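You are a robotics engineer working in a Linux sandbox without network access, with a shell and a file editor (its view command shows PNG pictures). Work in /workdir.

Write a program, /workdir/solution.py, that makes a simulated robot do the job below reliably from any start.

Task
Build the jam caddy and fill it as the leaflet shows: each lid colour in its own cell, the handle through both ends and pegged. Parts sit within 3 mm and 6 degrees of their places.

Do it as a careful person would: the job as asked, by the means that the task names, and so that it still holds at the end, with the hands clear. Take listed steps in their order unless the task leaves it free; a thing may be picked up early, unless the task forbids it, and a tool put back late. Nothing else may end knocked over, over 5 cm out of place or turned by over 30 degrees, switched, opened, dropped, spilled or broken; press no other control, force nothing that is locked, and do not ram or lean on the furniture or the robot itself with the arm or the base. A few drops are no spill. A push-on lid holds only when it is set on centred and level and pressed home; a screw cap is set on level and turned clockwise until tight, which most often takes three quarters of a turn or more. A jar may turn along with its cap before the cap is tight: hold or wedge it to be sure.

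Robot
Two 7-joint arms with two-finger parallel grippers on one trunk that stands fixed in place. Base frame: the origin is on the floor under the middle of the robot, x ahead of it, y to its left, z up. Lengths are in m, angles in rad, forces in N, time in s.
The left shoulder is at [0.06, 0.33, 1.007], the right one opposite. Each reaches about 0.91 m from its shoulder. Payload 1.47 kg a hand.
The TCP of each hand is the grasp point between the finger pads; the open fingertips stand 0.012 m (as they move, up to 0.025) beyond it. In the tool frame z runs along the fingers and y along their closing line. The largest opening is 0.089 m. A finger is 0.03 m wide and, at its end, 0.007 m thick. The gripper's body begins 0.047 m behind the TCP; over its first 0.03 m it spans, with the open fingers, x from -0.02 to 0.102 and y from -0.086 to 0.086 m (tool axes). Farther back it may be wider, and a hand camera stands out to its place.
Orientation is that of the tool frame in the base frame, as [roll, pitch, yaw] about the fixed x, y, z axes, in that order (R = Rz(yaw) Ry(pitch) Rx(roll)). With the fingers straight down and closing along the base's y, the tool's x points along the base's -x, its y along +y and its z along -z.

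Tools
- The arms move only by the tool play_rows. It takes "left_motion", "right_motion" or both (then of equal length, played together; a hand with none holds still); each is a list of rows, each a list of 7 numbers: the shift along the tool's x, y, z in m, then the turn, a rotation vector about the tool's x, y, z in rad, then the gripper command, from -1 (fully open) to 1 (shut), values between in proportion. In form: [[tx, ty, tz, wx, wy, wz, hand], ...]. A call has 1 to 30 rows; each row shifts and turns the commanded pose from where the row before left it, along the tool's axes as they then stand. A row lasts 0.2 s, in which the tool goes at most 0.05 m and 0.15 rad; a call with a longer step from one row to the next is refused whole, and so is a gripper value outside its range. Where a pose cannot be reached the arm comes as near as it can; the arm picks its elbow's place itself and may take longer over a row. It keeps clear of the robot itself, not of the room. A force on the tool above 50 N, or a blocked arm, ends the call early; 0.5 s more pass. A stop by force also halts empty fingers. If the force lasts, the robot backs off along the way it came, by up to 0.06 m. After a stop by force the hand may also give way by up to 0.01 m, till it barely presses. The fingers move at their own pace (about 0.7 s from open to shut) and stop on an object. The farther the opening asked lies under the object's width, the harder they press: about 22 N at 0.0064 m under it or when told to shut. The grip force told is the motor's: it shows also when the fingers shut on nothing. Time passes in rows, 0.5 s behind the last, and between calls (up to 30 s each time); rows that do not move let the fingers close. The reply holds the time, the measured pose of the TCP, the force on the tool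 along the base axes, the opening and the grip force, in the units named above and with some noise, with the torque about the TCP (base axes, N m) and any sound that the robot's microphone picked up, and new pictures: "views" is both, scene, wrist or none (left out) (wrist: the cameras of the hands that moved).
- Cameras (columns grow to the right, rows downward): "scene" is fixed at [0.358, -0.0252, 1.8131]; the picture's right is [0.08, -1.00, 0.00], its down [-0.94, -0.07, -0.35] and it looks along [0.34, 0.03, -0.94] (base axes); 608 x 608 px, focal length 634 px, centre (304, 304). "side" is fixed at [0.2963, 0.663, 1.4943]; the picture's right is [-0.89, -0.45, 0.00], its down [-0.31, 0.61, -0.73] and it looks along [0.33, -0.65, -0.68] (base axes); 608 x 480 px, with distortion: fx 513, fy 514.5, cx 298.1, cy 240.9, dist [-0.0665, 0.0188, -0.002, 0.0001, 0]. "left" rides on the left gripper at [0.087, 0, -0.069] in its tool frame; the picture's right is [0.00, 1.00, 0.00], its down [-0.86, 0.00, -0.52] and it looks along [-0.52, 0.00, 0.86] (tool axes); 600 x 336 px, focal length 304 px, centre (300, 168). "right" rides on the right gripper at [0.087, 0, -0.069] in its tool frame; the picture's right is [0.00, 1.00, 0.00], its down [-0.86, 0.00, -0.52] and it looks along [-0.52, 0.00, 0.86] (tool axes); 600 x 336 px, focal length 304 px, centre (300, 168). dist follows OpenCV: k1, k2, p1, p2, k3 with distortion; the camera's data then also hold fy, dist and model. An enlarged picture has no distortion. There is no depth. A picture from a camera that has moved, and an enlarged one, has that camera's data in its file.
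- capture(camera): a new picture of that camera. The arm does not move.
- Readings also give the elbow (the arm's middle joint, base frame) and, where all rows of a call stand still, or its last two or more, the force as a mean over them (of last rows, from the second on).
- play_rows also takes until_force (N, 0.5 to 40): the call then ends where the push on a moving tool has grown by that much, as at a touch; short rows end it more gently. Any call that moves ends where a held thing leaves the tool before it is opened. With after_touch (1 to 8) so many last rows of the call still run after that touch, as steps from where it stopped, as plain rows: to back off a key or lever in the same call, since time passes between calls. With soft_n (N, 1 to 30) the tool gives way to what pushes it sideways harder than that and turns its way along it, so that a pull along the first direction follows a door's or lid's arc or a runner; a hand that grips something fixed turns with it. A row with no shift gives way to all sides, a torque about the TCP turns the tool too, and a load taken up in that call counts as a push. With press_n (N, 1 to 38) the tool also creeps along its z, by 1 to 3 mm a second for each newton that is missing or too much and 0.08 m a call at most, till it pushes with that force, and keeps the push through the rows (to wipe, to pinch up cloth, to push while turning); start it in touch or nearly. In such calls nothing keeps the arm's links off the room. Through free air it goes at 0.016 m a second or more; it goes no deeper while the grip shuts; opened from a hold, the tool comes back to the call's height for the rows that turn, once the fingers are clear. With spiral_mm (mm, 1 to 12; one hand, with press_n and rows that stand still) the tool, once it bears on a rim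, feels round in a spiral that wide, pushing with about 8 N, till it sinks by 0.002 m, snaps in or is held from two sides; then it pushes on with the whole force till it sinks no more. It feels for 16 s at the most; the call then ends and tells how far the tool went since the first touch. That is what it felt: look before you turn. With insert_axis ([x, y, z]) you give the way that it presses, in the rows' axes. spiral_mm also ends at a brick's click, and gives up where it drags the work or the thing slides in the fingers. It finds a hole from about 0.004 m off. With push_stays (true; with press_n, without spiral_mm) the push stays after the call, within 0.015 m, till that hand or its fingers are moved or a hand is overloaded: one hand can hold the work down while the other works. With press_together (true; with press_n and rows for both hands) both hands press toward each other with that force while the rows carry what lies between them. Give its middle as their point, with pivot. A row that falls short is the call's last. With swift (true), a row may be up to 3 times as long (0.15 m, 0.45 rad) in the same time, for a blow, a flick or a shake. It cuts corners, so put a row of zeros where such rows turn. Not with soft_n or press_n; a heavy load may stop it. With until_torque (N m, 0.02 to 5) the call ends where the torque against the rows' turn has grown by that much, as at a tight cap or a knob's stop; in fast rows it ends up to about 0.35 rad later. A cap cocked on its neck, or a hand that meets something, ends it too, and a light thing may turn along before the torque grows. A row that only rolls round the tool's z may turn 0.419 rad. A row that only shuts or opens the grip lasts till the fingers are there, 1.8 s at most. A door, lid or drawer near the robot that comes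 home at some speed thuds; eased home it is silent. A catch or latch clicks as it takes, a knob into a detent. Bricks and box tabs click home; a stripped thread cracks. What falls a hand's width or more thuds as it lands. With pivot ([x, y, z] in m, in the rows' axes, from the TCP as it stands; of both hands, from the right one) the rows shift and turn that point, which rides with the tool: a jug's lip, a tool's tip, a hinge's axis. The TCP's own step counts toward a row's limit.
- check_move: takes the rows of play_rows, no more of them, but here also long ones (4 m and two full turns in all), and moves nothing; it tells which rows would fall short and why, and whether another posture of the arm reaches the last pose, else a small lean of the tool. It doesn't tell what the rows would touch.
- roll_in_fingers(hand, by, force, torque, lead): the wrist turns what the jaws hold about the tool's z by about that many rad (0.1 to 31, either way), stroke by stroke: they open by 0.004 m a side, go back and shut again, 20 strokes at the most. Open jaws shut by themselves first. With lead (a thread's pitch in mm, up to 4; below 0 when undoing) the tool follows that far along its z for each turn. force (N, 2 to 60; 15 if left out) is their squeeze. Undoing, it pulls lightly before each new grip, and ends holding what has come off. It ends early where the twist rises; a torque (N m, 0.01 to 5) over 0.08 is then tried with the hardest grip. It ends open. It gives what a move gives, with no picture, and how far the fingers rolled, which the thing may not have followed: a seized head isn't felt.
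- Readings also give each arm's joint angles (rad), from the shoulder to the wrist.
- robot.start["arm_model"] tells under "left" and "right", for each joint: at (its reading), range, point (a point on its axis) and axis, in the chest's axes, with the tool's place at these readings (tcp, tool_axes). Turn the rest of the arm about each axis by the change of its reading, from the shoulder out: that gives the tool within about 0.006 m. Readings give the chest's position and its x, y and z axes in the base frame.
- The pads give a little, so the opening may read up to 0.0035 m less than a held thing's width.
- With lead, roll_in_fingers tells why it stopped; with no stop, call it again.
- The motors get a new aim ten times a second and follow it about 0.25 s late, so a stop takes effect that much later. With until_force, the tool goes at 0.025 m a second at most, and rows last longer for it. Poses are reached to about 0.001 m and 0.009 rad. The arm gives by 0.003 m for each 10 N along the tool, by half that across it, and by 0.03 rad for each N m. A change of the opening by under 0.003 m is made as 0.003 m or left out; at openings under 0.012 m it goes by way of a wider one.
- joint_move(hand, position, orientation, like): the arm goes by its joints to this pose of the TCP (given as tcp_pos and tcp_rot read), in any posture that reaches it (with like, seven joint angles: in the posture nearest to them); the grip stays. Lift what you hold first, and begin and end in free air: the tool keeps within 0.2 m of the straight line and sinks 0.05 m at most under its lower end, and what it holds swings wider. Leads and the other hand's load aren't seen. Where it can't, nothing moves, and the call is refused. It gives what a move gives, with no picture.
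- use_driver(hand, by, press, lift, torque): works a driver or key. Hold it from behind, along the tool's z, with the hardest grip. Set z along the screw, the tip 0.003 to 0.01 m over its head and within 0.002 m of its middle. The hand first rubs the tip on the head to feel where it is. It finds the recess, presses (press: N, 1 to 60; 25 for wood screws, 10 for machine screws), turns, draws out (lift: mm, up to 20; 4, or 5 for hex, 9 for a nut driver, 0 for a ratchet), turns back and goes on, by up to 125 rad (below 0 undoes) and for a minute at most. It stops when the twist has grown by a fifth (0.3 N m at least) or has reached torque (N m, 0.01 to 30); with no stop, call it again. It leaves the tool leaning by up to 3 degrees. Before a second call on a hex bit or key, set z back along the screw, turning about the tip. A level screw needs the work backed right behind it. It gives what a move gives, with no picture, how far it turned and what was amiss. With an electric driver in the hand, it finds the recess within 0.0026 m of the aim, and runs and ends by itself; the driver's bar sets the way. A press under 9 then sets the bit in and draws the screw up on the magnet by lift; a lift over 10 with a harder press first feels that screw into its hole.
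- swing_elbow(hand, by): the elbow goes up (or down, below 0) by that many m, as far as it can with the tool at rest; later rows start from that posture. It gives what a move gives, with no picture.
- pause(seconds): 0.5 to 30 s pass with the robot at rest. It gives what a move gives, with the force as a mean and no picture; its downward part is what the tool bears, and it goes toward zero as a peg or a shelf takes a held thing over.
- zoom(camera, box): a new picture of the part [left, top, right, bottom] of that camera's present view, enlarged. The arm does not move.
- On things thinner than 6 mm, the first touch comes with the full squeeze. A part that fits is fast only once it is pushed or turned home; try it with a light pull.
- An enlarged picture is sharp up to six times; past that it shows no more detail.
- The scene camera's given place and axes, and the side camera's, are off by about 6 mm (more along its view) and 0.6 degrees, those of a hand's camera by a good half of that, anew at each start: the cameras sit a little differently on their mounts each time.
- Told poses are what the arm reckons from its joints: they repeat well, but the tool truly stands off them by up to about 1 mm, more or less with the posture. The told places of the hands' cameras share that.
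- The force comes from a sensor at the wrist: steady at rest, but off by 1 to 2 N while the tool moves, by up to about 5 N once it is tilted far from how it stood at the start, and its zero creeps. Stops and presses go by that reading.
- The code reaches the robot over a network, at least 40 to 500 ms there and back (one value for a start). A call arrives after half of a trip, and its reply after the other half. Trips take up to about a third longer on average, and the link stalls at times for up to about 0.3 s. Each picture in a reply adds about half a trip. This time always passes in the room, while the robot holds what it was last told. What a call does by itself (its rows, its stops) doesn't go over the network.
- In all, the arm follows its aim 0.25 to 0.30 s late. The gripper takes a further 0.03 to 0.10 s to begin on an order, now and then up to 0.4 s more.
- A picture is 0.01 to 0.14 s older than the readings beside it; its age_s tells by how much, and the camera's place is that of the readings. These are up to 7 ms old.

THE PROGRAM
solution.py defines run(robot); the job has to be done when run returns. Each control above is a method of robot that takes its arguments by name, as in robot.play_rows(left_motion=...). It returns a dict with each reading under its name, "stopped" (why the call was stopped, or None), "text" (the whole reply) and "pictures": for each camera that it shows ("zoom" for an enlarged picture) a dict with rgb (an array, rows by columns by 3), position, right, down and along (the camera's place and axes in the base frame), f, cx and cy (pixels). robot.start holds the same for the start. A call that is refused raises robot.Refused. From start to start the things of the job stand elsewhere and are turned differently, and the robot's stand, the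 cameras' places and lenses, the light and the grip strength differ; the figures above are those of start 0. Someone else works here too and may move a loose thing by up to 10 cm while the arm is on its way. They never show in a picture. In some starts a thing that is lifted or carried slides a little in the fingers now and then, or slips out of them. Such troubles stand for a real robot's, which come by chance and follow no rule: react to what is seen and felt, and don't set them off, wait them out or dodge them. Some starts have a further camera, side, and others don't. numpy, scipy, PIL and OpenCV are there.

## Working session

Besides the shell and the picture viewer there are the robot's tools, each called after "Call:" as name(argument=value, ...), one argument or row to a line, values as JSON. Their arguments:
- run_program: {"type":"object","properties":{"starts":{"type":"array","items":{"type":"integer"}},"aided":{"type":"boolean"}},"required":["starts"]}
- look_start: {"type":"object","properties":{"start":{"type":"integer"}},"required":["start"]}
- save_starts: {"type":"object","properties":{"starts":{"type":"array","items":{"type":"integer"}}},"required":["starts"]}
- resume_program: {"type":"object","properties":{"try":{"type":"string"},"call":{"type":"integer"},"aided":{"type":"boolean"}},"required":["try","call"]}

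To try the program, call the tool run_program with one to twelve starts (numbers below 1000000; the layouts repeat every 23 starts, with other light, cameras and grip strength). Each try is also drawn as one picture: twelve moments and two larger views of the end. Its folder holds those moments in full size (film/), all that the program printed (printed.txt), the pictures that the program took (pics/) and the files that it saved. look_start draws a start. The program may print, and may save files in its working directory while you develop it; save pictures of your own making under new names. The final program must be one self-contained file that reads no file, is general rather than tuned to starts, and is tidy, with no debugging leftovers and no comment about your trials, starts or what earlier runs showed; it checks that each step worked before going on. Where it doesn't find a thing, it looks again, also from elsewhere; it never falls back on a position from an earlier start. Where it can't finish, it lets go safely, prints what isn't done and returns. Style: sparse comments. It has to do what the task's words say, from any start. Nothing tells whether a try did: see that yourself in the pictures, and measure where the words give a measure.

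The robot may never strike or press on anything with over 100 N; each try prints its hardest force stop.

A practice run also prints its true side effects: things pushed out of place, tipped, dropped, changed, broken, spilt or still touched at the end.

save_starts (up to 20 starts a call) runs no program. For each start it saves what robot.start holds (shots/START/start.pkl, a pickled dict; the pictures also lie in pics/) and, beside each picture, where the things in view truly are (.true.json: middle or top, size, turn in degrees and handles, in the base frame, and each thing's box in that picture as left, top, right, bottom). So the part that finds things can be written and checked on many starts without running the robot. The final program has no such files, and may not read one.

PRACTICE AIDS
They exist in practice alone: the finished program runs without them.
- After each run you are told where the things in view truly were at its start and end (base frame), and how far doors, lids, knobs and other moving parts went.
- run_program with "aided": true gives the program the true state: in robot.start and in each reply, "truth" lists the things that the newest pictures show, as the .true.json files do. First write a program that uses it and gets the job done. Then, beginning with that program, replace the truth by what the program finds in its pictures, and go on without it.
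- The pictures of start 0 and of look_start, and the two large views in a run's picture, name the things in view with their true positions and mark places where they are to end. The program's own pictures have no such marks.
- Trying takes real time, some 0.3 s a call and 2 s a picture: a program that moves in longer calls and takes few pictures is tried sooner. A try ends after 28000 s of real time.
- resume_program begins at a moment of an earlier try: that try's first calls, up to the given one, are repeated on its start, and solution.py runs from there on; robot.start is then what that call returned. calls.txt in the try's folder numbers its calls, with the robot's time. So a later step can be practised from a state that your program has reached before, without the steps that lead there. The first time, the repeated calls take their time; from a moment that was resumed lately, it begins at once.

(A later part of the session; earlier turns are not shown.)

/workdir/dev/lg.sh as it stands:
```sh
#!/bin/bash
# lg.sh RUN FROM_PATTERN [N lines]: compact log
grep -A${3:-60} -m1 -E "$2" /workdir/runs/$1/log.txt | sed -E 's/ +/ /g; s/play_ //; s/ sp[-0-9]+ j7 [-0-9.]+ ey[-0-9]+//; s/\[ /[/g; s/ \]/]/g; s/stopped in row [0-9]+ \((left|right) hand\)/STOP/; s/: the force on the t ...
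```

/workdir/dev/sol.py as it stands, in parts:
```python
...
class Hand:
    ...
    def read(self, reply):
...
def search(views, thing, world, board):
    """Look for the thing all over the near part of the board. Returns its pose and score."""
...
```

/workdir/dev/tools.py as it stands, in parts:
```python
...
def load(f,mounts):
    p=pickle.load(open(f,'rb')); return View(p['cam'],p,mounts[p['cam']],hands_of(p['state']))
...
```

Call:
run_program(
  starts=[1,2,4,5,6,7,8,9],
)

```text
start 1: the program ran to its end; ended at 558 s after 419 calls; force stops 0; side effects: none; picture: runs/014_start1/film.png
truly, at the start (base frame, m): caddy frame middle [0.743, 0.02, 0.795], turned -87.0 degrees; side slat middle [0.576, 0.311, 0.748], turned -87.0 degrees; side slat middle [0.631, 0.314, 0.748], turned -87.0 degrees; long divider middle [0.689, 0.317, 0.748], turned -87.0 degrees; short divider middle [0.743, 0.391, 0.748], turned -87.0 degrees; short divider middle [0.752, 0.246, 0.748], turned -87.0 degrees; strawberry jam jar middle [0.7, -0.278, 0.76], turned -112.0 degrees; apricot jam jar middle [0.62, -0.368, 0.76], turned -95.0 degrees; plum jam jar middle [0.695, -0.193, 0.76], turned -78.0 degrees; gooseberry jam jar middle [0.615, -0.283, 0.76], turned -111.0 degrees; blueberry jam jar middle [0.705, -0.363, 0.76], turned -94.0 degrees; lemon jam jar middle [0.61, -0.198, 0.76], turned -77.0 degrees; handle bar middle [0.779, -0.268, 0.749], turned -87.0 degrees; peg middle [0.589, 0.171, 0.752], turned -87.0 degrees; peg middle [0.659, 0.175, 0.752], turned -87.0 degrees
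truly, at the end (base frame, m): caddy frame middle [0.623, 0.011, 0.795], turned -90.0 degrees; side slat middle [0.682, 0.011, 0.756], turned -90.0 degrees; side slat middle [0.564, 0.011, 0.756], turned -90.0 degrees; long divider middle [0.623, 0.011, 0.756], turned -90.0 degrees; short divider middle [0.623, -0.017, 0.756], turned -180.0 degrees; short divider middle [0.623, 0.039, 0.756], turned 0.0 degrees; strawberry jam jar middle [0.592, 0.066, 0.768], turned 34.0 degrees; apricot jam jar middle [0.593, 0.011, 0.768], turned 52.0 degrees; plum jam jar middle [0.592, -0.045, 0.768], turned -80.0 degrees; gooseberry jam jar middle [0.653, 0.067, 0.768], turned 67.0 degrees; blueberry jam jar middle [0.653, 0.011, 0.768], turned 98.0 degrees; lemon jam jar middle [0.653, -0.044, 0.768], turned 55.0 degrees; handle bar middle [0.622, 0.011, 0.838], turned -90.0 degrees; peg middle [0.589, 0.171, 0.752], turned -87.0 degrees; peg middle [0.659, 0.175, 0.752], turned -87.0 degrees; cream work board middle [0.803, 0.023, 0.738], turned -87.0 degrees
Not done: the peg is not to be seen

start 2: the program ran to its end; ended at 725 s after 473 calls; force stops 0; side effects: none; picture: runs/014_start2/film.png
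truly, at the start (base frame, m): caddy frame middle [0.716, 0.061, 0.795], turned -89.0 degrees; side slat middle [0.559, 0.357, 0.748], turned -89.0 degrees; side slat middle [0.614, 0.359, 0.748], turned -89.0 degrees; long divider middle [0.672, 0.36, 0.748], turned -89.0 degrees; short divider middle [0.73, 0.431, 0.748], turned -89.0 degrees; short divider middle [0.733, 0.286, 0.748], turned -89.0 degrees; strawberry jam jar middle [0.662, -0.236, 0.76], turned -114.0 degrees; apricot jam jar middle [0.579, -0.322, 0.76], turned -97.0 degrees; plum jam jar middle [0.66, -0.151, 0.76], turned -80.0 degrees; gooseberry jam jar middle [0.577, -0.237, 0.76], turned -113.0 degrees; blueberry jam jar middle [0.664, -0.321, 0.76], turned -96.0 degrees; lemon jam jar middle [0.575, -0.152, 0.76], turned -79.0 degrees; handle bar middle [0.742, -0.229, 0.749], turned -89.0 degrees; peg middle [0.567, 0.218, 0.752], turned -89.0 degrees; peg middle [0.637, 0.219, 0.752], turned -89.0 degrees
truly, at the end (base frame, m): caddy frame middle [0.589, 0.057, 0.795], turned -90.0 degrees; side slat middle [0.649, 0.057, 0.756], turned 90.0 degrees; side slat middle [0.53, 0.057, 0.756], turned 90.0 degrees; long divider middle [0.589, 0.057, 0.756], turned 90.0 degrees; short divider middle [0.589, 0.029, 0.756], turned 180.0 degrees; short divider middle [0.59, 0.085, 0.756], turned 0.0 degrees; strawberry jam jar middle [0.558, 0.112, 0.768], turned 34.0 degrees; apricot jam jar middle [0.559, 0.056, 0.768], turned 52.0 degrees; plum jam jar middle [0.559, 0.001, 0.768], turned 83.0 degrees; gooseberry jam jar middle [0.621, 0.113, 0.768], turned 66.0 degrees; blueberry jam jar middle [0.621, 0.057, 0.768], turned 83.0 degrees; lemon jam jar middle [0.62, 0.001, 0.768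], turned 55.0 degrees; handle bar middle [0.589, 0.056, 0.838], turned -90.0 degrees; peg middle [0.567, 0.218, 0.752], turned -89.0 degrees; peg middle [0.637, 0.219, 0.752], turned -89.0 degrees; cream work board middle [0.776, 0.062, 0.738], turned -89.0 degrees
Not done: the peg is not to be seen

start 4: the program ran to its end; ended at 331 s after 234 calls; force stops 0; side effects: jc cross2 is still touched; picture: runs/014_start4/film.png
truly, at the start (base frame, m): caddy frame middle [0.731, -0.01, 0.795], turned -92.0 degrees; side slat middle [0.589, 0.294, 0.748], turned -92.0 degrees; side slat middle [0.644, 0.293, 0.748], turned -92.0 degrees; long divider middle [0.702, 0.291, 0.748], turned -92.0 degrees; short divider middle [0.763, 0.36, 0.748], turned -92.0 degrees; short divider middle [0.759, 0.215, 0.748], turned -92.0 degrees; strawberry jam jar middle [0.663, -0.303, 0.76], turned -117.0 degrees; apricot jam jar middle [0.576, -0.386, 0.76], turned -100.0 degrees; plum jam jar middle [0.665, -0.218, 0.76], turned -83.0 degrees; gooseberry jam jar middle [0.578, -0.301, 0.76], turned -116.0 degrees; blueberry jam jar middle [0.661, -0.388, 0.76], turned -99.0 degrees; lemon jam jar middle [0.58, -0.216, 0.76], turned -82.0 degrees; handle bar middle [0.743, -0.3, 0.749], turned -92.0 degrees; peg middle [0.59, 0.154, 0.752], turned -92.0 degrees; peg middle [0.66, 0.152, 0.752], turned -92.0 degrees
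truly, at the end (base frame, m): caddy frame middle [0.597, -0.018, 0.795], turned -90.0 degrees; side slat middle [0.656, -0.018, 0.756], turned -90.0 degrees; side slat middle [0.538, -0.018, 0.756], turned -90.0 degrees; long divider middle [0.597, -0.018, 0.756], turned -90.0 degrees; short divider middle [0.763, 0.36, 0.748], turned -92.0 degrees; short divider middle [0.586, -0.05, 0.796], turned 0.0 degrees; strawberry jam jar middle [0.663, -0.303, 0.76], turned -117.0 degrees; apricot jam jar middle [0.576, -0.386, 0.76], turned -100.0 degrees; plum jam jar middle [0.665, -0.218, 0.76], turned -83.0 degrees; gooseberry jam jar middle [0.578, -0.301, 0.76], turned -116.0 degrees; blueberry jam jar middle [0.661, -0.388, 0.76], turned -99.0 degrees; lemon jam jar middle [0.58, -0.216, 0.76], turned -82.0 degrees; handle bar middle [0.743, -0.3, 0.749], turned -92.0 degrees; peg middle [0.59, 0.154, 0.752], turned -92.0 degrees; peg middle [0.66, 0.152, 0.752], turned -92.0 degrees; cream work board middle [0.791, -0.011, 0.738], turned -92.0 degrees
Not done: the short divider does not go in

start 5: the program ran to its end; ended at 698 s after 416 calls; force stops 0; side effects: jc handle is still touched; picture: runs/014_start5/film.png
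truly, at the start (base frame, m): caddy frame middle [0.724, -0.043, 0.795], turned -93.0 degrees; side slat middle [0.588, 0.264, 0.748], turned -93.0 degrees; side slat middle [0.643, 0.261, 0.748], turned -93.0 degrees; long divider middle [0.7, 0.259, 0.748], turned -93.0 degrees; short divider middle [0.763, 0.326, 0.748], turned -93.0 degrees; short divider middle [0.756, 0.181, 0.748], turned -93.0 degrees; strawberry jam jar middle [0.65, -0.335, 0.76], turned -118.0 degrees; apricot jam jar middle [0.561, -0.416, 0.76], turned -101.0 degrees; plum jam jar middle [0.654, -0.25, 0.76], turned -84.0 degrees; gooseberry jam jar middle [0.565, -0.331, 0.76], turned -117.0 degrees; blueberry jam jar middle [0.646, -0.419, 0.76], turned -100.0 degrees; lemon jam jar middle [0.569, -0.246, 0.76], turned -83.0 degrees; handle bar middle [0.73, -0.333, 0.749], turned -93.0 degrees; peg middle [0.586, 0.124, 0.752], turned -93.0 degrees; peg middle [0.656, 0.121, 0.752], turned -93.0 degrees
truly, at the end (base frame, m): caddy frame middle [0.615, -0.033, 0.795], turned -90.0 degrees; side slat middle [0.674, -0.033, 0.756], turned -90.0 degrees; side slat middle [0.556, -0.034, 0.756], turned -90.0 degrees; long divider middle [0.615, -0.033, 0.756], turned 90.0 degrees; short divider middle [0.615, -0.006, 0.756], turned 0.0 degrees; short divider middle [0.615, -0.061, 0.756], turned 0.0 degrees; strawberry jam jar middle [0.584, 0.023, 0.768], turned 36.0 degrees; apricot jam jar middle [0.584, -0.032, 0.768], turned 52.0 degrees; plum jam jar middle [0.585, -0.089, 0.768], turned -81.0 degrees; gooseberry jam jar middle [0.647, 0.023, 0.768], turned 66.0 degrees; blueberry jam jar middle [0.646, -0.032, 0.768], turned 112.0 degrees; lemon jam jar middle [0.646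, -0.088, 0.768], turned 54.0 degrees; handle bar middle [0.615, -0.269, 0.84], turned 90.0 degrees; peg middle [0.586, 0.124, 0.752], turned -93.0 degrees; peg middle [0.656, 0.121, 0.752], turned -93.0 degrees; cream work board middle [0.783, -0.045, 0.738], turned -93.0 degrees
Not done: the frame is not where it was

start 6: the program ran to its end; ended at 9 s after 8 calls; force stops 0; side effects: none; picture: runs/014_start6/film.png
truly, at the start (base frame, m): caddy frame middle [0.742, 0.017, 0.795], turned -89.0 degrees; side slat middle [0.589, 0.316, 0.748], turned -89.0 degrees; side slat middle [0.644, 0.316, 0.748], turned -89.0 degrees; long divider middle [0.702, 0.317, 0.748], turned -89.0 degrees; short divider middle [0.76, 0.387, 0.748], turned -89.0 degrees; short divider middle [0.762, 0.242, 0.748], turned -89.0 degrees; strawberry jam jar middle [0.685, -0.278, 0.76], turned -114.0 degrees; apricot jam jar middle [0.601, -0.364, 0.76], turned -97.0 degrees; plum jam jar middle [0.684, -0.193, 0.76], turned -80.0 degrees; gooseberry jam jar middle [0.6, -0.279, 0.76], turned -113.0 degrees; blueberry jam jar middle [0.686, -0.363, 0.76], turned -96.0 degrees; lemon jam jar middle [0.599, -0.194, 0.76], turned -79.0 degrees; handle bar middle [0.765, -0.273, 0.749], turned -89.0 degrees; peg middle [0.595, 0.176, 0.752], turned -89.0 degrees; peg middle [0.665, 0.176, 0.752], turned -89.0 degrees
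truly, at the end (base frame, m): caddy frame middle [0.742, 0.017, 0.795], turned -89.0 degrees; side slat middle [0.589, 0.316, 0.748], turned -89.0 degrees; side slat middle [0.644, 0.316, 0.748], turned -89.0 degrees; long divider middle [0.702, 0.317, 0.748], turned -89.0 degrees; short divider middle [0.76, 0.387, 0.748], turned -89.0 degrees; short divider middle [0.762, 0.242, 0.748], turned -89.0 degrees; strawberry jam jar middle [0.685, -0.278, 0.76], turned -114.0 degrees; apricot jam jar middle [0.601, -0.364, 0.76], turned -97.0 degrees; plum jam jar middle [0.684, -0.193, 0.76], turned -80.0 degrees; gooseberry jam jar middle [0.6, -0.279, 0.76], turned -113.0 degrees; blueberry jam jar middle [0.686, -0.363, 0.76], turned -96.0 degrees; lemon jam jar middle [0.599, -0.194, 0.76], turned -79.0 degrees; handle bar middle [0.765, -0.273, 0.749], turned -89.0 degrees; peg middle [0.595, 0.176, 0.752], turned -89.0 degrees; peg middle [0.665, 0.176, 0.752], turned -89.0 degrees; cream work board middle [0.802, 0.018, 0.738], turned -89.0 degrees
Not done: the peg is not to be seen

start 7: the program ran to its end; ended at 780 s after 486 calls; force stops 0; side effects: back door is still touched; jc handle is still touched; pressed on back door with the arm or base; picture: runs/014_start7/film.png
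truly, at the start (base frame, m): caddy frame middle [0.737, -0.038, 0.795], turned -92.0 degrees; side slat middle [0.597, 0.267, 0.748], turned -92.0 degrees; side slat middle [0.652, 0.265, 0.748], turned -92.0 degrees; long divider middle [0.71, 0.263, 0.748], turned -92.0 degrees; short divider middle [0.771, 0.331, 0.748], turned -92.0 degrees; short divider middle [0.767, 0.186, 0.748], turned -92.0 degrees; strawberry jam jar middle [0.667, -0.331, 0.76], turned -117.0 degrees; apricot jam jar middle [0.579, -0.413, 0.76], turned -100.0 degrees; plum jam jar middle [0.67, -0.246, 0.76], turned -83.0 degrees; gooseberry jam jar middle [0.582, -0.328, 0.76], turned -116.0 degrees; blueberry jam jar middle [0.664, -0.415, 0.76], turned -99.0 degrees; lemon jam jar middle [0.585, -0.243, 0.76], turned -82.0 degrees; handle bar middle [0.747, -0.328, 0.749], turned -92.0 degrees; peg middle [0.597, 0.127, 0.752], turned -92.0 degrees; peg middle [0.667, 0.125, 0.752], turned -92.0 degrees
truly, at the end (base frame, m): caddy frame middle [0.607, -0.033, 0.795], turned -90.0 degrees; side slat middle [0.667, -0.033, 0.756], turned -90.0 degrees; side slat middle [0.548, -0.033, 0.756], turned -90.0 degrees; long divider middle [0.607, -0.033, 0.756], turned -91.0 degrees; short divider middle [0.608, -0.005, 0.756], turned 179.0 degrees; short divider middle [0.607, -0.061, 0.756], turned 0.0 degrees; strawberry jam jar middle [0.577, 0.023, 0.768], turned 34.0 degrees; apricot jam jar middle [0.577, -0.033, 0.768], turned 51.0 degrees; plum jam jar middle [0.576, -0.088, 0.768], turned -81.0 degrees; gooseberry jam jar middle [0.639, 0.022, 0.768], turned 66.0 degrees; blueberry jam jar middle [0.638, -0.033, 0.768], turned -53.0 degrees; lemon jam jar middle [0.639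, -0.09, 0.768], turned 54.0 degrees; handle bar middle [0.569, -0.187, 0.864], turned -68.0 degrees; peg middle [0.597, 0.127, 0.752], turned -92.0 degrees; peg middle [0.667, 0.125, 0.752], turned -92.0 degrees; cream work board middle [0.797, -0.04, 0.738], turned -92.0 degrees
Not done: the handle does not go through

start 8: the program ran to its end; ended at 706 s after 457 calls; force stops 0; side effects: none; picture: runs/014_start8/film.png
truly, at the start (base frame, m): caddy frame middle [0.732, -0.077, 0.795], turned -93.0 degrees; side slat middle [0.601, 0.231, 0.748], turned -93.0 degrees; side slat middle [0.656, 0.228, 0.748], turned -93.0 degrees; long divider middle [0.714, 0.224, 0.748], turned -93.0 degrees; short divider middle [0.777, 0.291, 0.748], turned -93.0 degrees; short divider middle [0.768, 0.146, 0.748], turned -93.0 degrees; strawberry jam jar middle [0.655, -0.368, 0.76], turned -118.0 degrees; apricot jam jar middle [0.564, -0.448, 0.76], turned -101.0 degrees; plum jam jar middle [0.66, -0.283, 0.76], turned -84.0 degrees; gooseberry jam jar middle [0.57, -0.363, 0.76], turned -117.0 degrees; blueberry jam jar middle [0.649, -0.453, 0.76], turned -100.0 degrees; lemon jam jar middle [0.575, -0.278, 0.76], turned -83.0 degrees; handle bar middle [0.735, -0.368, 0.749], turned -93.0 degrees; peg middle [0.597, 0.091, 0.752], turned -93.0 degrees; peg middle [0.667, 0.087, 0.752], turned -93.0 degrees; cream work board middle [0.792, -0.081, 0.738], turned -93.0 degrees
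truly, at the end (base frame, m): caddy frame middle [0.611, -0.071, 0.795], turned -89.0 degrees; side slat middle [0.671, -0.071, 0.756], turned -89.0 degrees; side slat middle [0.552, -0.072, 0.756], turned -89.0 degrees; long divider middle [0.612, -0.072, 0.756], turned -89.0 degrees; short divider middle [0.612, -0.045, 0.756], turned 1.0 degrees; short divider middle [0.612, -0.099, 0.756], turned 1.0 degrees; strawberry jam jar middle [0.581, -0.016, 0.768], turned 50.0 degrees; apricot jam jar middle [0.581, -0.071, 0.768], turned 51.0 degrees; plum jam jar middle [0.581, -0.127, 0.768], turned -82.0 degrees; gooseberry jam jar middle [0.642, -0.015, 0.768], turned 80.0 degrees; blueberry jam jar middle [0.643, -0.071, 0.768], turned 112.0 degrees; lemon jam jar middle [0.643, -0.127, 0.768], turned 55.0 degrees; handle bar middle [0.611, -0.072, 0.838], turned 91.0 degrees; peg middle [0.597, 0.091, 0.752], turned -93.0 degrees; peg middle [0.667, 0.087, 0.752], turned -93.0 degrees; cream work board middle [0.792, -0.081, 0.738], turned -93.0 degrees
Not done: the peg is not to be seen

start 9: the program ran to its end; ended at 392 s after 235 calls; force stops 0; side effects: jc apricot is still touched; picture: runs/014_start9/film.png
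truly, at the start (base frame, m): caddy frame middle [0.743, -0.07, 0.795], turned -93.0 degrees; side slat middle [0.607, 0.236, 0.748], turned -93.0 degrees; side slat middle [0.662, 0.234, 0.748], turned -93.0 degrees; long divider middle [0.72, 0.231, 0.748], turned -93.0 degrees; short divider middle [0.782, 0.299, 0.748], turned -93.0 degrees; short divider middle [0.776, 0.154, 0.748], turned -93.0 degrees; strawberry jam jar middle [0.67, -0.362, 0.76], turned -118.0 degrees; apricot jam jar middle [0.582, -0.443, 0.76], turned -101.0 degrees; plum jam jar middle [0.674, -0.277, 0.76], turned -84.0 degrees; gooseberry jam jar middle [0.585, -0.358, 0.76], turned -117.0 degrees; blueberry jam jar middle [0.667, -0.447, 0.76], turned -100.0 degrees; lemon jam jar middle [0.589, -0.273, 0.76], turned -83.0 degrees; handle bar middle [0.75, -0.361, 0.749], turned -93.0 degrees; peg middle [0.606, 0.096, 0.752], turned -93.0 degrees; peg middle [0.676, 0.093, 0.752], turned -93.0 degrees
truly, at the end (base frame, m): caddy frame middle [0.617, -0.067, 0.795], turned -90.0 degrees; side slat middle [0.677, -0.067, 0.756], turned -90.0 degrees; side slat middle [0.558, -0.067, 0.756], turned -90.0 degrees; long divider middle [0.618, -0.067, 0.756], turned -90.0 degrees; short divider middle [0.618, -0.039, 0.756], turned 0.0 degrees; short divider middle [0.617, -0.095, 0.756], turned 0.0 degrees; strawberry jam jar middle [0.67, -0.362, 0.76], turned -118.0 degrees; apricot jam jar middle [0.62, -0.414, 0.76], turned -103.0 degrees; plum jam jar middle [0.587, -0.123, 0.768], turned -81.0 degrees; gooseberry jam jar middle [0.586, -0.358, 0.76], turned -117.0 degrees; blueberry jam jar middle [0.667, -0.447, 0.76], turned -100.0 degrees; lemon jam jar middle [0.589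, -0.273, 0.76], turned -83.0 degrees; handle bar middle [0.751, -0.361, 0.749], turned -93.0 degrees; peg middle [0.606, 0.096, 0.752], turned -93.0 degrees; peg middle [0.676, 0.093, 0.752], turned -93.0 degrees; cream work board middle [0.804, -0.073, 0.738], turned -93.0 degrees
Not done: the hand cannot get down to the orange jar
```

```bash
cd /workdir; python3 dev/ez.py 014_start{1,4} | cut -c1-260; for r in 014_start*; do :; done; for s in 1 2 5 7 8 9 4; do echo -n "$s: "; grep -E "^ +#[0-9]+ \S+ r " runs/014_start$s/log.txt | grep -oE "ey-[0-9]+" | sed 's/ey//' | sort -n | head -1; done; grep -E "True.*moved [0-9]{2,}\.|False|STOP.*held|left the tool|blocked" runs/014_start*/log.txt | grep -v eased | sed -E 's/ +/ /g; s/runs.014_//; s/.log.txt//' | cut -c1-170
```

```text
_start1 left slat frame  (0,0,-5)0.4 (0,0,-7)0.2 T> (0,0,-41)S
_start1 left slat frame  (0,0,-7)-0.1 (0,0,-9)-0.1 T> (1,0,-42)S
_start1 left long divider frame  (0,0,-5)0.2 (1,0,-8)-0.1 T> (1,0,-42)S
_start1 left short divider long divider  (0,0,-15)0.0 (0,0,-17)-0.2 T> (0,0,-28)S
_start1 left short divider long divider  (1,0,-15)0.0 (0,0,-17)0.0 T> (1,0,-30)S
_start1 right purple jar frame  (0,0,-11)-0.0 (1,0,-13)0.0 T> (1,0,-43)S
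_start1 right orange jar frame  (0,-1,-10)0.1 (0,-1,-12)0.0 T> (1,0,-42)S
_start1 right red jar frame  (0,0,-10)0.1 (0,0,-12)-0.0 T> (0,0,-42)S
_start1 right yellow jar frame  (-1,-1,-10)0.0 (-1,0,-12)0.1 T> (0,0,-42)S
_start1 right blue jar frame  (0,0,-9)-0.2 (0,0,-11)-0.2 T> (0,1,-41)S
_start1 right green jar frame  (0,0,-9)0.0 (0,0,-11)-0.1 T> (0,0,-40)S
_start1 thread_handle   (0,7,0)-0.2 (0,10,-0)-0.0 T> (0,178,-0)
_start1 thread_handle   (0,9,-0)0.1 (1,12,-0)0.3 T> (0,20,-0)
_start4 left slat frame  (0,0,-5)S (1,0,-5)2.5S (1,0,-8)0.5 (1,0,-10)0.2 (1,0,-12)0.2 T> (0,0,-42)S
_start4 left slat frame  (0,0,-4)S (2,0,-4)S (0,0,-4)2.0S (1,1,-5)0.3 (0,1,-8)0.5 (0,1,-10)0.3 T> (1,0,-41)S
_start4 left long divider frame  (0,0,-5)-0.3 (0,0,-6)1.5 (0,0,-6)2.9 (-1,0,-6)-0.5 (-1,0,-9)-0.3 (-1,0,-11)-0.3 T> (0,-1,-42)
_start4 left short divider long divider  (0,0,-3)S (1,1,-3)S (-1,0,-3)S (0,2,-3)S (0,0,-3)S (1,2,-3)S (-1,0,-3)S (-2,2,-4)S (0,0,-3)S (1,1,-4)S (-3,0,-4)S (-1,3,-4)3.7S (-1,-2,-4)S F> (-1,-1,3)
_start4 left short divider long divider  (0,0,-3)S (1,0,-4)S (-2,-1,-4)S (1,1,-4)S (1,-2,-4)S (2,0,-4)3.3S (0,-2,-4)S (0,0,-4)3.8S (2,-2,-4)S (3,0,-4)S (-1,0,-4)S (1,3,-4)S (1,-1,-4)3.1S F> (1,-1,3)
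_start4 left short divider long divider  (0,0,-3)S (1,1,-3)S (-1,0,-3)S (0,1,-3)S (0,-1,-3)S (2,1,-3)S (-1,-3,-3)S (0,-1,-3)S (1,-2,-3)3.4S (2,-1,-3)S (-2,-1,-3)S (0,2,-3)S (0,-3,-4)3.5S F> (0,-3,2)
1: -379
2: -362
5: -392
7: -472
8: -456
9: -336
4: -322
start1: sight145 peg r30 False (590.9,170.9,732.0 h3.00 t0.0) moved 0.0
start1: sight145 peg r130 False (590.9,170.9,732.0 h3.00 t0.0) moved 0.0
start2: sight111 yellow jar r30 True (575.3,-152.9,731.4 h1.09 t0.0) moved 18.8
start2: sight163 peg r30 False (567.1,220.2,732.0 h1.00 t0.0) moved 0.0
start2: sight163 peg r130 False (567.1,220.2,732.0 h1.00 t0.0) moved 0.0
start4: sight5 frame r30 True (732.1,-11.8,727.1 h-1.59 t0.0) moved 20.8
start4: sight49 short divider r30 True (758.8,202.2,731.0 h-1.45 t0.0) moved 10.9
start5: sight5 frame r30 True (720.4,-44.8,732.7 h-2.36 t0.0) moved 10.6
start5: sight16 slat r30 True (587.4,263.6,731.0 h-2.60 t0.0) moved 24.3
start5: sight27 slat r30 True (642.5,260.7,731.0 h-2.69 t0.0) moved 23.5
start5: sight38 long divider r30 True (700.1,259.3,730.9 h-2.59 t0.0) moved 25.5
start5: sight52 short divider r30 True (755.2,180.5,731.0 h-3.45 t0.0) moved 25.2
start5: sight63 short divider r30 True (762.6,325.4,731.0 h-2.78 t0.0) moved 25.3
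start5: sight74 purple jar r30 True (653.1,-248.9,731.4 h-2.83 t0.0) moved 27.0
start5: sight85 orange jar r30 True (560.7,-414.6,731.5 h-2.88 t0.0) moved 26.0
start5: sight96 red jar r30 True (649.4,-334.1,731.5 h-2.75 t0.0) moved 27.3
start5: sight107 yellow jar r30 True (568.0,-244.5,731.1 h-2.84 t0.0) moved 27.4
start5: sight118 blue jar r30 True (645.3,-418.8,731.4 h-2.92 t0.0) moved 27.0
start5: sight129 green jar r30 True (564.2,-330.3,731.4 h-2.82 t0.0) moved 26.0
start5: sight140 handle r30 True (729.4,-333.4,740.9 h-2.51 t0.0) moved 27.4
start7: sight49 short divider r30 True (765.5,164.6,731.0 h-2.17 t0.0) moved 23.6
start7: sight50 short divider r30 True (766.1,185.7,731.0 h-2.11 t0.0) moved 21.2
start7: #380 play_ r (723.6,-417.5,911.2 h-91.53 t170.4) w16.0 F[ 0. 0.2 -0.2] sp30 j7 -1.4 ey-459 stopped in row 6 (right hand): the arm was blocked; the commanded pose 
start7: #384 play_ r (716.9,-400.5,905.0 h-90.25 t170.3) w16.0 F[ 0. 0.4 -1.1] sp38 j7 -1.4 ey-462 8 stopped in row 2 (right hand): the arm was blocked (forearm on someth
start7: #388 play_ r (710.0,-388.1,900.1 h-89.60 t170.4) w16.0 F[ 0. -0.2 -0.3] sp45 j7 -1.4 ey-464 5 stopped in row 1 (right hand): the arm was blocked; the commanded po
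start7: #389 play_ r (704.1,-376.9,895.6 h-88.53 t170.3) w16.0 F[ 0.1 0.1 -0.4] sp52 j7 -1.4 ey-466 5 stopped in row 1 (right hand): the arm was blocked; the commanded po
start7: #390 play_ r (698.5,-366.8,892.0 h-87.81 t170.1) w16.0 F[0.3 0.1 0.2] sp58 j7 -1.4 ey-467 5 stopped in row 1 (right hand): the arm was blocked (forearm on somethi
start7: #394 play_ r (693.7,-359.6,889.5 h-87.24 t169.9) w16.0 F[ 0.2 0. -0.6] sp62 j7 -1.4 ey-468 5 stopped in row 1 (right hand): the arm was blocked (forearm on someth
start7: #395 play_ r (690.0,-353.5,887.0 h-86.76 t169.9) w16.0 F[ 0.3 0. -0.5] sp66 j7 -1.3 ey-468 5 stopped in row 1 (right hand): the arm was blocked; the commanded pos
start7: #396 play_ r (685.5,-344.5,885.0 h-85.95 t169.5) w16.0 F[ 0.3 0.2 -0.6] sp71 j7 -1.3 ey-469 5 stopped in row 1 (right hand): the arm was blocked (forearm on somet
start7: #400 play_ r (681.0,-339.3,882.8 h-85.64 t169.3) w16.0 F[ 0.2 0.2 -0.6] sp74 j7 -1.3 ey-469 5 stopped in row 1 (right hand): the arm was blocked (forearm on somet
start7: #401 play_ r (676.8,-332.8,878.8 h-85.02 t169.2) w16.0 F[ 0.1 0.1 -0.5] sp78 j7 -1.3 ey-470 5 stopped in row 1 (right hand): the arm was blocked; the commanded po
start7: #402 play_ r (671.7,-322.5,877.8 h-84.24 t168.8) w16.0 F[ 0.3 -0.1 -0.5] sp84 j7 -1.3 ey-471 5 stopped in row 1 (right hand): the arm was blocked (forearm on some
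start7: #405 play_ r (672.3,-324.9,880.4 h-82.43 t168.6) w16.0 F[ 0.1 0.3 -0.5] sp82 j7 -1.4 ey-471 3 stopped in row 5 (right hand): the arm was blocked (forearm on somet
start7: #406 play_ r (668.8,-319.3,880.0 h-81.72 t168.1) w16.0 F[ 0.3 0.2 -0.5] sp85 j7 -1.4 ey-471 3 stopped in row 7 (right hand): the arm was blocked (forearm on somet
start7: #407 play_ r (670.3,-321.8,878.3 h-82.00 t168.2) w16.0 F[ 0.3 0.1 -0.4] sp84 j7 -1.4 ey-470 3 stopped in row 10 (right hand): the arm was blocked (forearm on some
start7: #409 play_ r (673.3,-327.7,877.9 h-82.94 t168.4) w16.0 F[ 0.2 0.3 -0.5] sp81 j7 -1.4 ey-469 3 stopped in row 5 (right hand): the arm was blocked (forearm on somet
start7: #410 play_ r (668.5,-322.5,876.0 h-82.31 t168.0) w16.0 F[ 0.1 0.2 -0.4] sp84 j7 -1.4 ey-470 3 stopped in row 7 (right hand): the arm was blocked (forearm on somet
start7: #411 play_ r (669.7,-324.5,878.4 h-82.71 t167.9) w16.0 F[ 0.2 0.5 -0.6] sp83 j7 -1.4 ey-469 3 stopped in row 9 (right hand): the arm was blocked (forearm on somet
start7: #412 play_ r (671.7,-325.2,875.6 h-83.03 t168.1) w16.0 F[ 0.1 0.1 -0.5] sp84 j7 -1.4 ey-469 3 stopped in row 8 (right hand): the arm was blocked; the commanded po
start7: #414 play_ r (672.5,-326.8,874.8 h-83.45 t168.4) w16.0 F[ 0.2 0.2 -0.4] sp84 j7 -1.4 ey-468 3 stopped in row 4 (right hand): the arm was blocked (forearm on somet
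start7: #415 play_ r (672.3,-329.6,878.9 h-83.19 t168.2) w16.0 F[ 0.1 0.2 -0.2] sp82 j7 -1.4 ey-468 3 stopped in row 8 (right hand): the arm was blocked; the commanded po
start7: #416 play_ r (668.3,-323.5,875.6 h-82.14 t167.9) w16.0 F[-0.09 -0.05 -0.55] sp86 j7 -1.4 ey-468 3 stopped in row 8 (right hand): the arm was blocked (forearm on s
start7: #417 play_ r (668.1,-324.7,876.6 h-80.38 t167.8) w16.0 F[ 0.2 0.1 -0.4] sp85 j7 -1.4 ey-468 stopped in row 1 (right hand): the arm was blocked (forearm on somethi
start7: #421 play_ r (666.1,-320.8,875.6 h-80.49 t167.6) w16.0 F[ 0.4 0.3 -0.3] sp87 j7 -1.4 ey-468 5 stopped in row 1 (right hand): the arm was blocked; the commanded po
start7: #422 play_ r (661.5,-311.4,874.4 h-80.63 t166.8) w16.0 F[ 0.9 0.3 -0.1] sp92 j7 -1.4 ey-469 5 stopped in row 1 (right hand): the arm was blocked (forearm on somet
start7: #423 play_ r (660.3,-308.8,874.5 h-80.17 t166.5) w16.0 F[ 0.4 -0.1 -0.5] sp93 j7 -1.4 ey-469 5 stopped in row 1 (right hand): the arm was blocked (forearm on some
start7: #427 play_ r (655.8,-303.4,873.6 h-80.46 t166.6) w16.0 F[ 0. 0. -0.3] sp98 j7 -1.4 ey-469 5 stopped in row 1 (right hand): the arm was blocked; the commanded pose
start7: #428 play_ r (652.1,-297.9,872.9 h-80.05 t166.2) w16.0 F[ 0.2 -0.2 -0.2] sp101 j7 -1.4 ey-470 5 stopped in row 1 (right hand): the arm was blocked (forearm on som
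start7: #429 play_ r (648.2,-292.3,872.1 h-79.76 t165.8) w16.0 F[ 0.3 0. -0.6] sp105 j7 -1.4 ey-470 5 stopped in row 1 (right hand): the arm was blocked (forearm on somet
start7: #433 play_ r (644.8,-287.8,871.5 h-79.51 t165.5) w16.0 F[ 0.3 -0.2 -0.4] sp108 j7 -1.4 ey-471 5 stopped in row 1 (right hand): the arm was blocked; the commanded 
start7: #434 play_ r (641.3,-284.2,870.6 h-79.46 t165.4) w16.0 F[ 0.3 0.1 -0.6] sp112 j7 -1.4 ey-471 5 stopped in row 1 (right hand): the arm was blocked; the commanded p
start7: #435 play_ r (639.5,-281.8,870.4 h-79.44 t165.3) w16.0 F[ 0.2 -0.2 -0.5] sp113 j7 -1.4 ey-471 5 stopped in row 1 (right hand): the arm was blocked; the commanded 
start7: #437 play_ r (636.3,-279.4,871.0 h-77.60 t164.9) w16.0 F[ 0.1 0. -0.5] sp114 j7 -1.4 ey-471 3 stopped in row 8 (right hand): the arm was blocked (forearm on somet
start7: #438 play_ r (635.6,-279.5,872.9 h-76.29 t164.8) w16.0 F[ 0.2 0. -0.5] sp114 j7 -1.4 ey-471 3 stopped in row 9 (right hand): the arm was blocked (forearm on somet
start7: #440 play_ r (634.6,-279.8,875.8 h-75.42 t164.6) w16.0 F[ 0.1 0.2 -0.6] sp114 j7 -1.5 ey-471 3 stopped in row 10 (right hand): the arm was blocked (forearm on som
start7: #441 play_ r (635.7,-282.3,877.9 h-74.17 t164.6) w16.0 F[ 0.2 -0.2 -0.4] sp112 j7 -1.5 ey-471 3 stopped in row 10 (right hand): the arm was blocked (forearm on so
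start7: #442 play_ r (635.4,-281.5,879.3 h-73.62 t164.4) w16.0 F[ 0.1 -0.1 -0.5] sp112 j7 -1.5 ey-471 3 stopped in row 8 (right hand): the arm was blocked (forearm on som
start7: #443 play_ r (632.1,-276.6,877.4 h-72.96 t163.8) w16.0 F[ 0.3 -0.2 -0.5] sp115 j7 -1.5 ey-471 3 stopped in row 7 (right hand): the arm was blocked (forearm on som
start7: #444 play_ r (631.5,-277.0,879.8 h-72.64 t163.9) w16.0 F[ 0.2 -0.1 -0.4] sp115 j7 -1.5 ey-471 3 stopped in row 8 (right hand): the arm was blocked (forearm on som
start7: #445 play_ r (633.5,-280.3,875.7 h-72.96 t164.1) w16.0 F[ 0. 0.2 -0.4] sp114 j7 -1.5 ey-470 3 stopped in row 10 (right hand): the arm was blocked (forearm on some
start7: #446 play_ r (635.0,-284.1,875.3 h-73.09 t164.1) w16.0 F[ 0.2 -0.2 -0.4] sp112 j7 -1.5 ey-469 3 stopped in row 10 (right hand): the arm was blocked (forearm on so
start7: #447 play_ r (632.0,-282.4,874.6 h-72.77 t164.2) w16.0 F[ 0.1 0. -0.4] sp114 j7 -1.5 ey-469 3 stopped in row 4 (right hand): the arm was blocked; the commanded po
start7: #448 play_ r (634.4,-285.7,876.4 h-73.31 t164.1) w16.0 F[ 0.2 0. -0.3] sp112 j7 -1.5 ey-469 3 stopped in row 11 (right hand): the arm was blocked (forearm on some
start7: #449 play_ r (634.7,-286.8,873.8 h-73.51 t164.1) w16.0 F[ 0.1 0. -0.4] sp112 j7 -1.5 ey-469 3 stopped in row 10 (right hand): the arm was blocked (forearm on some
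start7: #450 play_ r (633.1,-285.4,874.9 h-72.07 t163.8) w16.0 F[ 0.2 -0.1 -0.4] sp112 j7 -1.5 ey-469 stopped in row 2 (right hand): the arm was blocked (forearm on somet
start7: #454 play_ r (631.3,-283.4,873.4 h-72.24 t163.7) w16.0 F[ 0. 0. -0.4] sp114 j7 -1.5 ey-469 5 stopped in row 1 (right hand): the arm was blocked (forearm on someth
start7: #455 play_ r (629.3,-282.3,872.7 h-72.79 t163.9) w16.0 F[ 0.2 0. -0.3] sp117 j7 -1.5 ey-468 5 stopped in row 1 (right hand): the arm was blocked; the commanded po
start7: #456 play_ r (628.1,-280.9,872.1 h-73.14 t164.0) w16.0 F[ 0.2 0.1 -0.5] sp119 j7 -1.5 ey-468 5 stopped in row 1 (right hand): the arm was blocked; the commanded p
start7: #460 play_ r (626.7,-280.1,870.7 h-73.54 t164.1) w16.0 F[ 0.1 0. -0.7] sp121 j7 -1.5 ey-468 5 stopped in row 1 (right hand): the arm was blocked; the commanded po
start7: #461 play_ r (624.2,-279.8,870.2 h-73.88 t164.2) w16.0 F[ 0.1 0.1 -0.5] sp123 j7 -1.5 ey-468 5 stopped in row 1 (right hand): the arm was blocked; the commanded p
start7: #462 play_ r (622.0,-279.5,868.3 h-74.39 t164.5) w16.0 F[ 0.3 -0.1 -0.6] sp126 j7 -1.5 ey-468 5 stopped in row 1 (right hand): the arm was blocked (forearm on som
start7: #466 play_ r (620.3,-279.7,867.9 h-74.98 t164.9) w16.0 F[ 0. -0.1 -0.5] sp129 j7 -1.5 ey-468 5 stopped in row 1 (right hand): the arm was blocked; the commanded p
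start7: #467 play_ r (619.5,-279.4,867.7 h-75.15 t165.0) w16.0 F[ 0. 0. -0.5] sp130 j7 -1.5 ey-468 5 stopped in row 1 (right hand): the arm was blocked (forearm on someth
start7: #468 play_ r (615.8,-279.5,866.6 h-75.68 t165.4) w16.0 F[ 0. -0.2 -0.4] sp135 j7 -1.5 ey-468 5 stopped in row 1 (right hand): the arm was blocked; the commanded p
start7: #470 play_ r (613.5,-278.3,867.8 h-73.91 t165.1) w16.0 F[ 0.3 0. -0.6] sp135 j7 -1.5 ey-468 3 stopped in row 7 (right hand): the arm was blocked (forearm on somet
start7: #471 play_ r (613.3,-278.5,869.3 h-72.51 t165.0) w16.0 F[ 0.3 0. -0.3] sp135 j7 -1.5 ey-468 3 stopped in row 9 (right hand): the arm was blocked (forearm on somet
start7: #472 play_ r (610.6,-275.9,870.7 h-71.23 t164.8) w16.0 F[ 0.1 0. -0.5] sp136 j7 -1.5 ey-468 3 stopped in row 7 (right hand): the arm was blocked (forearm on somet
start7: #473 play_ r (610.4,-275.3,872.6 h-70.42 t164.4) w16.0 F[ 0.2 0. -0.5] sp135 j7 -1.6 ey-468 3 stopped in row 9 (right hand): the arm was blocked (forearm on somet
start7: #474 play_ r (610.0,-273.8,872.0 h-69.58 t164.3) w16.0 F[ 0.1 0. -0.3] sp136 j7 -1.6 ey-468 3 stopped in row 9 (right hand): the arm was blocked (forearm on somet
start7: #475 play_ r (609.8,-274.8,874.3 h-69.26 t164.1) w16.0 F[ 0.1 0. -0.4] sp134 j7 -1.6 ey-468 3 stopped in row 8 (right hand): the arm was blocked (forearm on somet
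start7: #476 play_ r (606.2,-270.2,873.0 h-68.68 t163.6) w16.0 F[ 0.2 0. -0.5] sp138 j7 -1.6 ey-469 3 stopped in row 7 (right hand): the arm was blocked (forearm on somet
start7: #477 play_ r (606.2,-270.9,875.3 h-68.58 t163.5) w16.0 F[ 0.3 -0.1 -0.6] sp137 j7 -1.6 ey-468 3 stopped in row 9 (right hand): the arm was blocked (forearm on som
start7: #478 play_ r (608.1,-274.5,873.9 h-68.74 t163.7) w16.0 F[ 0. -0.2 -0.3] sp136 j7 -1.6 ey-468 3 stopped in row 9 (right hand): the arm was blocked (forearm on some
start7: #479 play_ r (609.1,-274.4,874.7 h-68.45 t163.6) w16.0 F[ 0.1 -0.2 -0.5] sp135 j7 -1.6 ey-468 3 stopped in row 8 (right hand): the arm was blocked (forearm on som
start7: #480 play_ r (606.2,-273.2,874.3 h-68.05 t163.7) w16.0 F[ 0.1 -0.2 -0.5] sp138 j7 -1.6 ey-468 3 stopped in row 4 (right hand): the arm was blocked; the commanded 
start7: #481 play_ r (609.1,-279.0,874.3 h-68.51 t164.0) w16.0 F[ 0. 0. -0.2] sp134 j7 -1.6 ey-467 3 stopped in row 11 (right hand): the arm was blocked (forearm on somet
start7: #482 play_ r (609.0,-280.8,870.0 h-68.88 t164.1) w16.0 F[ 0.1 0. -0.5] sp135 j7 -1.6 ey-467 3 stopped in row 10 (right hand): the arm was blocked (forearm on some
start7: #483 play_ r (606.8,-279.6,871.1 h-67.42 t164.0) w16.0 F[ 0.1 0.1 -0.4] sp136 j7 -1.6 ey-467 stopped in row 2 (right hand): the arm was blocked (forearm on someth
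start8: sight154 peg r30 False (596.6,91.8,732.0 h-3.00 t0.0) moved 0.0
start8: sight154 peg r130 False (596.6,91.8,732.0 h-3.00 t0.0) moved 0.0
start9: sight16 slat r30 True (607.6,235.8,731.1 h-2.23 t0.0) moved 11.1
```

```bash
cd /workdir && dev/lg.sh 014_start7 "^thread_handle" 30 | cut -c1-190; grep -E "^ +#" runs/014_start7/log.txt | tail -42 | head -22 | grep -oE "#[0-9]+|sp.*ey-[0-9]+" | paste - - | tr '\n' ';'
```

```text
thread_handle [call 371, 1704s]
take right handle [call 371, 1704s]
choose right handle [call 371, 1704s]
 -> (740.8,-428.3,770.2 h-92.00 t170.0) held [92.74 -0. 46.01 -122.05 122.05 -10.68] end (0.0,-18.0,100.7 h180.00 t0.0)
 #372 r (741.4,-427.6,844.4 h-91.77 t170.1) w88.8 F[0. 0.7 0.1] 
 fit55 handle 0.99/136 d[-0.44 -0.28 -0.03 0. 0. 0.06] nudge
 sight131 handle r30 True (746.8,-328.4,741.0 h-1.94 t0.0) moved 2.8
 #374 r (740.9,-428.3,844.8 h-91.84 t170.2) w32.4 F[0.16 0.1 -0.08] 
 #375 r (743.1,-427.7,804.3 h-91.82 t170.2) w32.0 F[0.2 0.3 0.1] 
 #376 r (743.3,-428.0,769.3 h-91.82 t170.2) w32.0 F[0.1 0.1 -0.2] 6 
 #377 r (743.3,-427.8,769.5 h-91.82 t170.1) w16.0 F[0.09 0.15 -0.04] 
 #378 r (743.3,-427.1,795.0 h-91.82 t170.2) w16.0 F[0. 0.4 -0.4] 
 #379 r (743.9,-427.4,844.5 h-91.82 t170.2) w16.0 F[0.1 0.1 -0.6] 
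 #380 r (723.6,-417.5,911.2 h-91.53 t170.4) w16.0 F[0. 0.2 -0.2] STOP: the arm was blocked; the commanded pose is n 
 fit56 frame 0.86/1409 d[0.53 0.81 -0.21 -0. -0. -0.07] handle 0.97/425 d[-0.04 -0.61 2.33 -0.6 -0. -0.1] nudge 0.21 1.69 0.37
 #384 r (716.9,-400.5,905.0 h-90.25 t170.3) w16.0 F[0. 0.4 -1.1] 8 STOP: the arm was blocked (forearm on something ou 
line_up right handle [call 384, 1755s]
 fit57 frame 0.87/1409 d[-0.37 0.48 -0.23 0. -0. 0.03] handle 0.97/463 d[-0.09 0.58 0.22 0.11 -0.06 -0.17] nudge 0.28 1.87 0.51
 #388 r (710.0,-388.1,900.1 h-89.60 t170.4) w16.0 F[0. -0.2 -0.3] 5 STOP: the arm was blocked; the commanded pose is n 
 #389 r (704.1,-376.9,895.6 h-88.53 t170.3) w16.0 F[0.1 0.1 -0.4] 5 STOP: the arm was blocked; the commanded pose is n 
 #390 r (698.5,-366.8,892.0 h-87.81 t170.1) w16.0 F[0.3 0.1 0.2] 5 STOP: the arm was blocked (forearm on something ou 
 fit58 frame 0.88/1409 d[0.52 -0.1 -0.15 0. -0. 0.01] handle 0.99/543 d[0.4 -1.42 -0.38 0.23 0.19 0.03] nudge 0.24 1.81 0.71
 #394 r (693.7,-359.6,889.5 h-87.24 t169.9) w16.0 F[0.2 0. -0.6] 5 STOP: the arm was blocked (forearm on something ou 
 #395 r (690.0,-353.5,887.0 h-86.76 t169.9) w16.0 F[0.3 0. -0.5] 5 STOP: the arm was blocked; the commanded pose is n 
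 #396 r (685.5,-344.5,885.0 h-85.95 t169.5) w16.0 F[0.3 0.2 -0.6] 5 STOP: the arm was blocked (forearm on something ou 
 fit59 frame 0.87/1409 d[0.12 -0.24 -0.09 -0. -0. -0.] handle 0.99/575 d[-0.19 0.66 -0.71 0.28 0.03 -0.01] nudge 0.28 1.58 0.82
 #400 r (681.0,-339.3,882.8 h-85.64 t169.3) w16.0 F[0.2 0.2 -0.6] 5 STOP: the arm was blocked (forearm on something ou 
 #401 r (676.8,-332.8,878.8 h-85.02 t169.2) w16.0 F[0.1 0.1 -0.5] 5 STOP: the arm was blocked; the commanded pose is n 
 #402 r (671.7,-322.5,877.8 h-84.24 t168.8) w16.0 F[0.3 -0.1 -0.5] 5 STOP: the arm was blocked (forearm on something ou 
 lined [-53.86 -25.86 20.26 -0.81 -2.34 5.84]
ease right [call 402, 1816s]
#433	sp108 j7 -1.4 ey-471;#434	sp112 j7 -1.4 ey-471;#435	sp113 j7 -1.4 ey-471;#436	sp113 j7 -1.4 ey-471;#437	sp114 j7 -1.4 ey-471;#438	sp114 j7 -1.4 ey-471;#439	sp116 j7 -1.4 ey-471;#440	sp114 j7 -1.5 ey-471;#441	sp112 j7 -1.5 ey-471;#442	sp112 j7 -1.5 ey-471;#443	sp115 j7 -1.5 ey-471;#444	sp115 j7 -1.5 ey-471;#445	sp114 j7 -1.5 ey-470;#446	sp112 j7 -1.5 ey-469;#447	sp114 j7 -1.5 ey-469;#448	sp112 j7 -1.5 ey-469;#449	sp112 j7 -1.5 ey-469;#450	sp112 j7 -1.5 ey-469;#454	sp114 j7 -1.5 ey-469;#455	sp117 j7 -1.5 ey-468;#456	sp119 j7 -1.5 ey-468;#460	sp121 j7 -1.5 ey-468;
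```

```bash
cd /workdir
python3 - <<'EOF'
import re,numpy as np,cv2
txt=open('/workdir/runs/014_start7/texts.txt').read()
for blk in re.split(r'(?m)^#',txt)[1:]:
    n=int(blk.split()[0])
    if n in (371,372,376,379,380,400,450):
        g=lambda k: re.search(k+r': (\[.*\])',blk)[1]
        print(n,g('right_tcp_pos'),g('right_elbow'),g('right_joint angles'))
        if n==380: print([l for l in blk.split('\n') if 'stopped' in l][-1][:400])
EOF
ls runs/014_start7/film | tr '\n' ' '; ls shots/7/pics shots/8/pics shots/2/pics| tr '\n' ' '; python3 -c "
import pickle;s=pickle.load(open('/workdir/shots/7/start.pkl','rb'));import numpy as np;m=s['arm_model']['right'];print({k:np.round(v,3).tolist() for k,v in m.items()})"
```

```text
372 [0.7414, -0.4276, 0.8444] [0.315, -0.4581, 1.0922] [-0.621, 1.185, 1.018, 0.906, -0.749, 1.4, -1.445]
376 [0.7433, -0.428, 0.7693] [0.3199, -0.4631, 1.063] [-0.62, 1.278, 0.956, 0.944, -0.773, 1.269, -1.447]
379 [0.7439, -0.4274, 0.8445] [0.3179, -0.452, 1.0921] [-0.597, 1.178, 0.974, 0.881, -0.712, 1.398, -1.461]
380 [0.7236, -0.4175, 0.9112] [0.299, -0.4591, 1.1289] [-0.667, 1.056, 1.059, 0.976, -0.698, 1.473, -1.414]
stopped in row 6 (right hand): the arm was blocked; the commanded pose is now the measured one
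400 [0.681, -0.3393, 0.8828] [0.2779, -0.469, 1.1539] [-0.75, 0.969, 1.103, 1.333, -0.665, 1.337, -1.337]
450 [0.6331, -0.2854, 0.8749] [0.257, -0.4689, 1.182] [-0.808, 0.853, 1.096, 1.576, -0.494, 1.22, -1.545]
00_0s.png 01_37s.png 02_66s.png 03_111s.png 04_161s.png 05_204s.png 06_284s.png 07_351s.png 08_483s.png 09_664s.png 10_736s.png 11_780s.png shots/2/pics: 000_left.json 000_left.png 000_left.true.json 000_right.json 000_right.png 000_right.true.json 000_scene.json 000_scene.png 000_scene.true.json 000_side.json 000_side.png 000_side.true.json  shots/7/pics: 000_left.json 000_left.png 000_left.true.json 000_right.json 000_right.png 000_right.true.json 000_scene.json 000_scene.png 000_scene.true.json 000_side.json 000_side.png 000_side.true.json  shots/8/pics: 000_left.json 000_left.png 000_left.true.json 000_right.json 000_right.png 000_right.true.json 000_scene.json 000_scene.png 000_scene.true.json 000_side.json 000_side.png 000_side.true.json Traceback (most recent call last):
  File "<string>", line 2, in <module>
    import pickle;s=pickle.load(open('/workdir/shots/7/start.pkl','rb'));import numpy as np;m=s['arm_model']['right'];print({k:np.round(v,3).tolist() for k,v in m.items()})
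                                                                                                                               ~~~~~~~~^^^^^
    return _wrapfunc(a, 'round', decimals=decimals, out=out)
    return _wrapit(obj, method, *args, **kwds)
    result = getattr(arr, method)(*args, **kwds)
numpy._core._exceptions._UFuncOutputCastingError: Cannot cast ufunc 'multiply' output from dtype('float64') to dtype('bool') with casting rule 'same_kind'
```

View /workdir/runs/014_start7/film.png

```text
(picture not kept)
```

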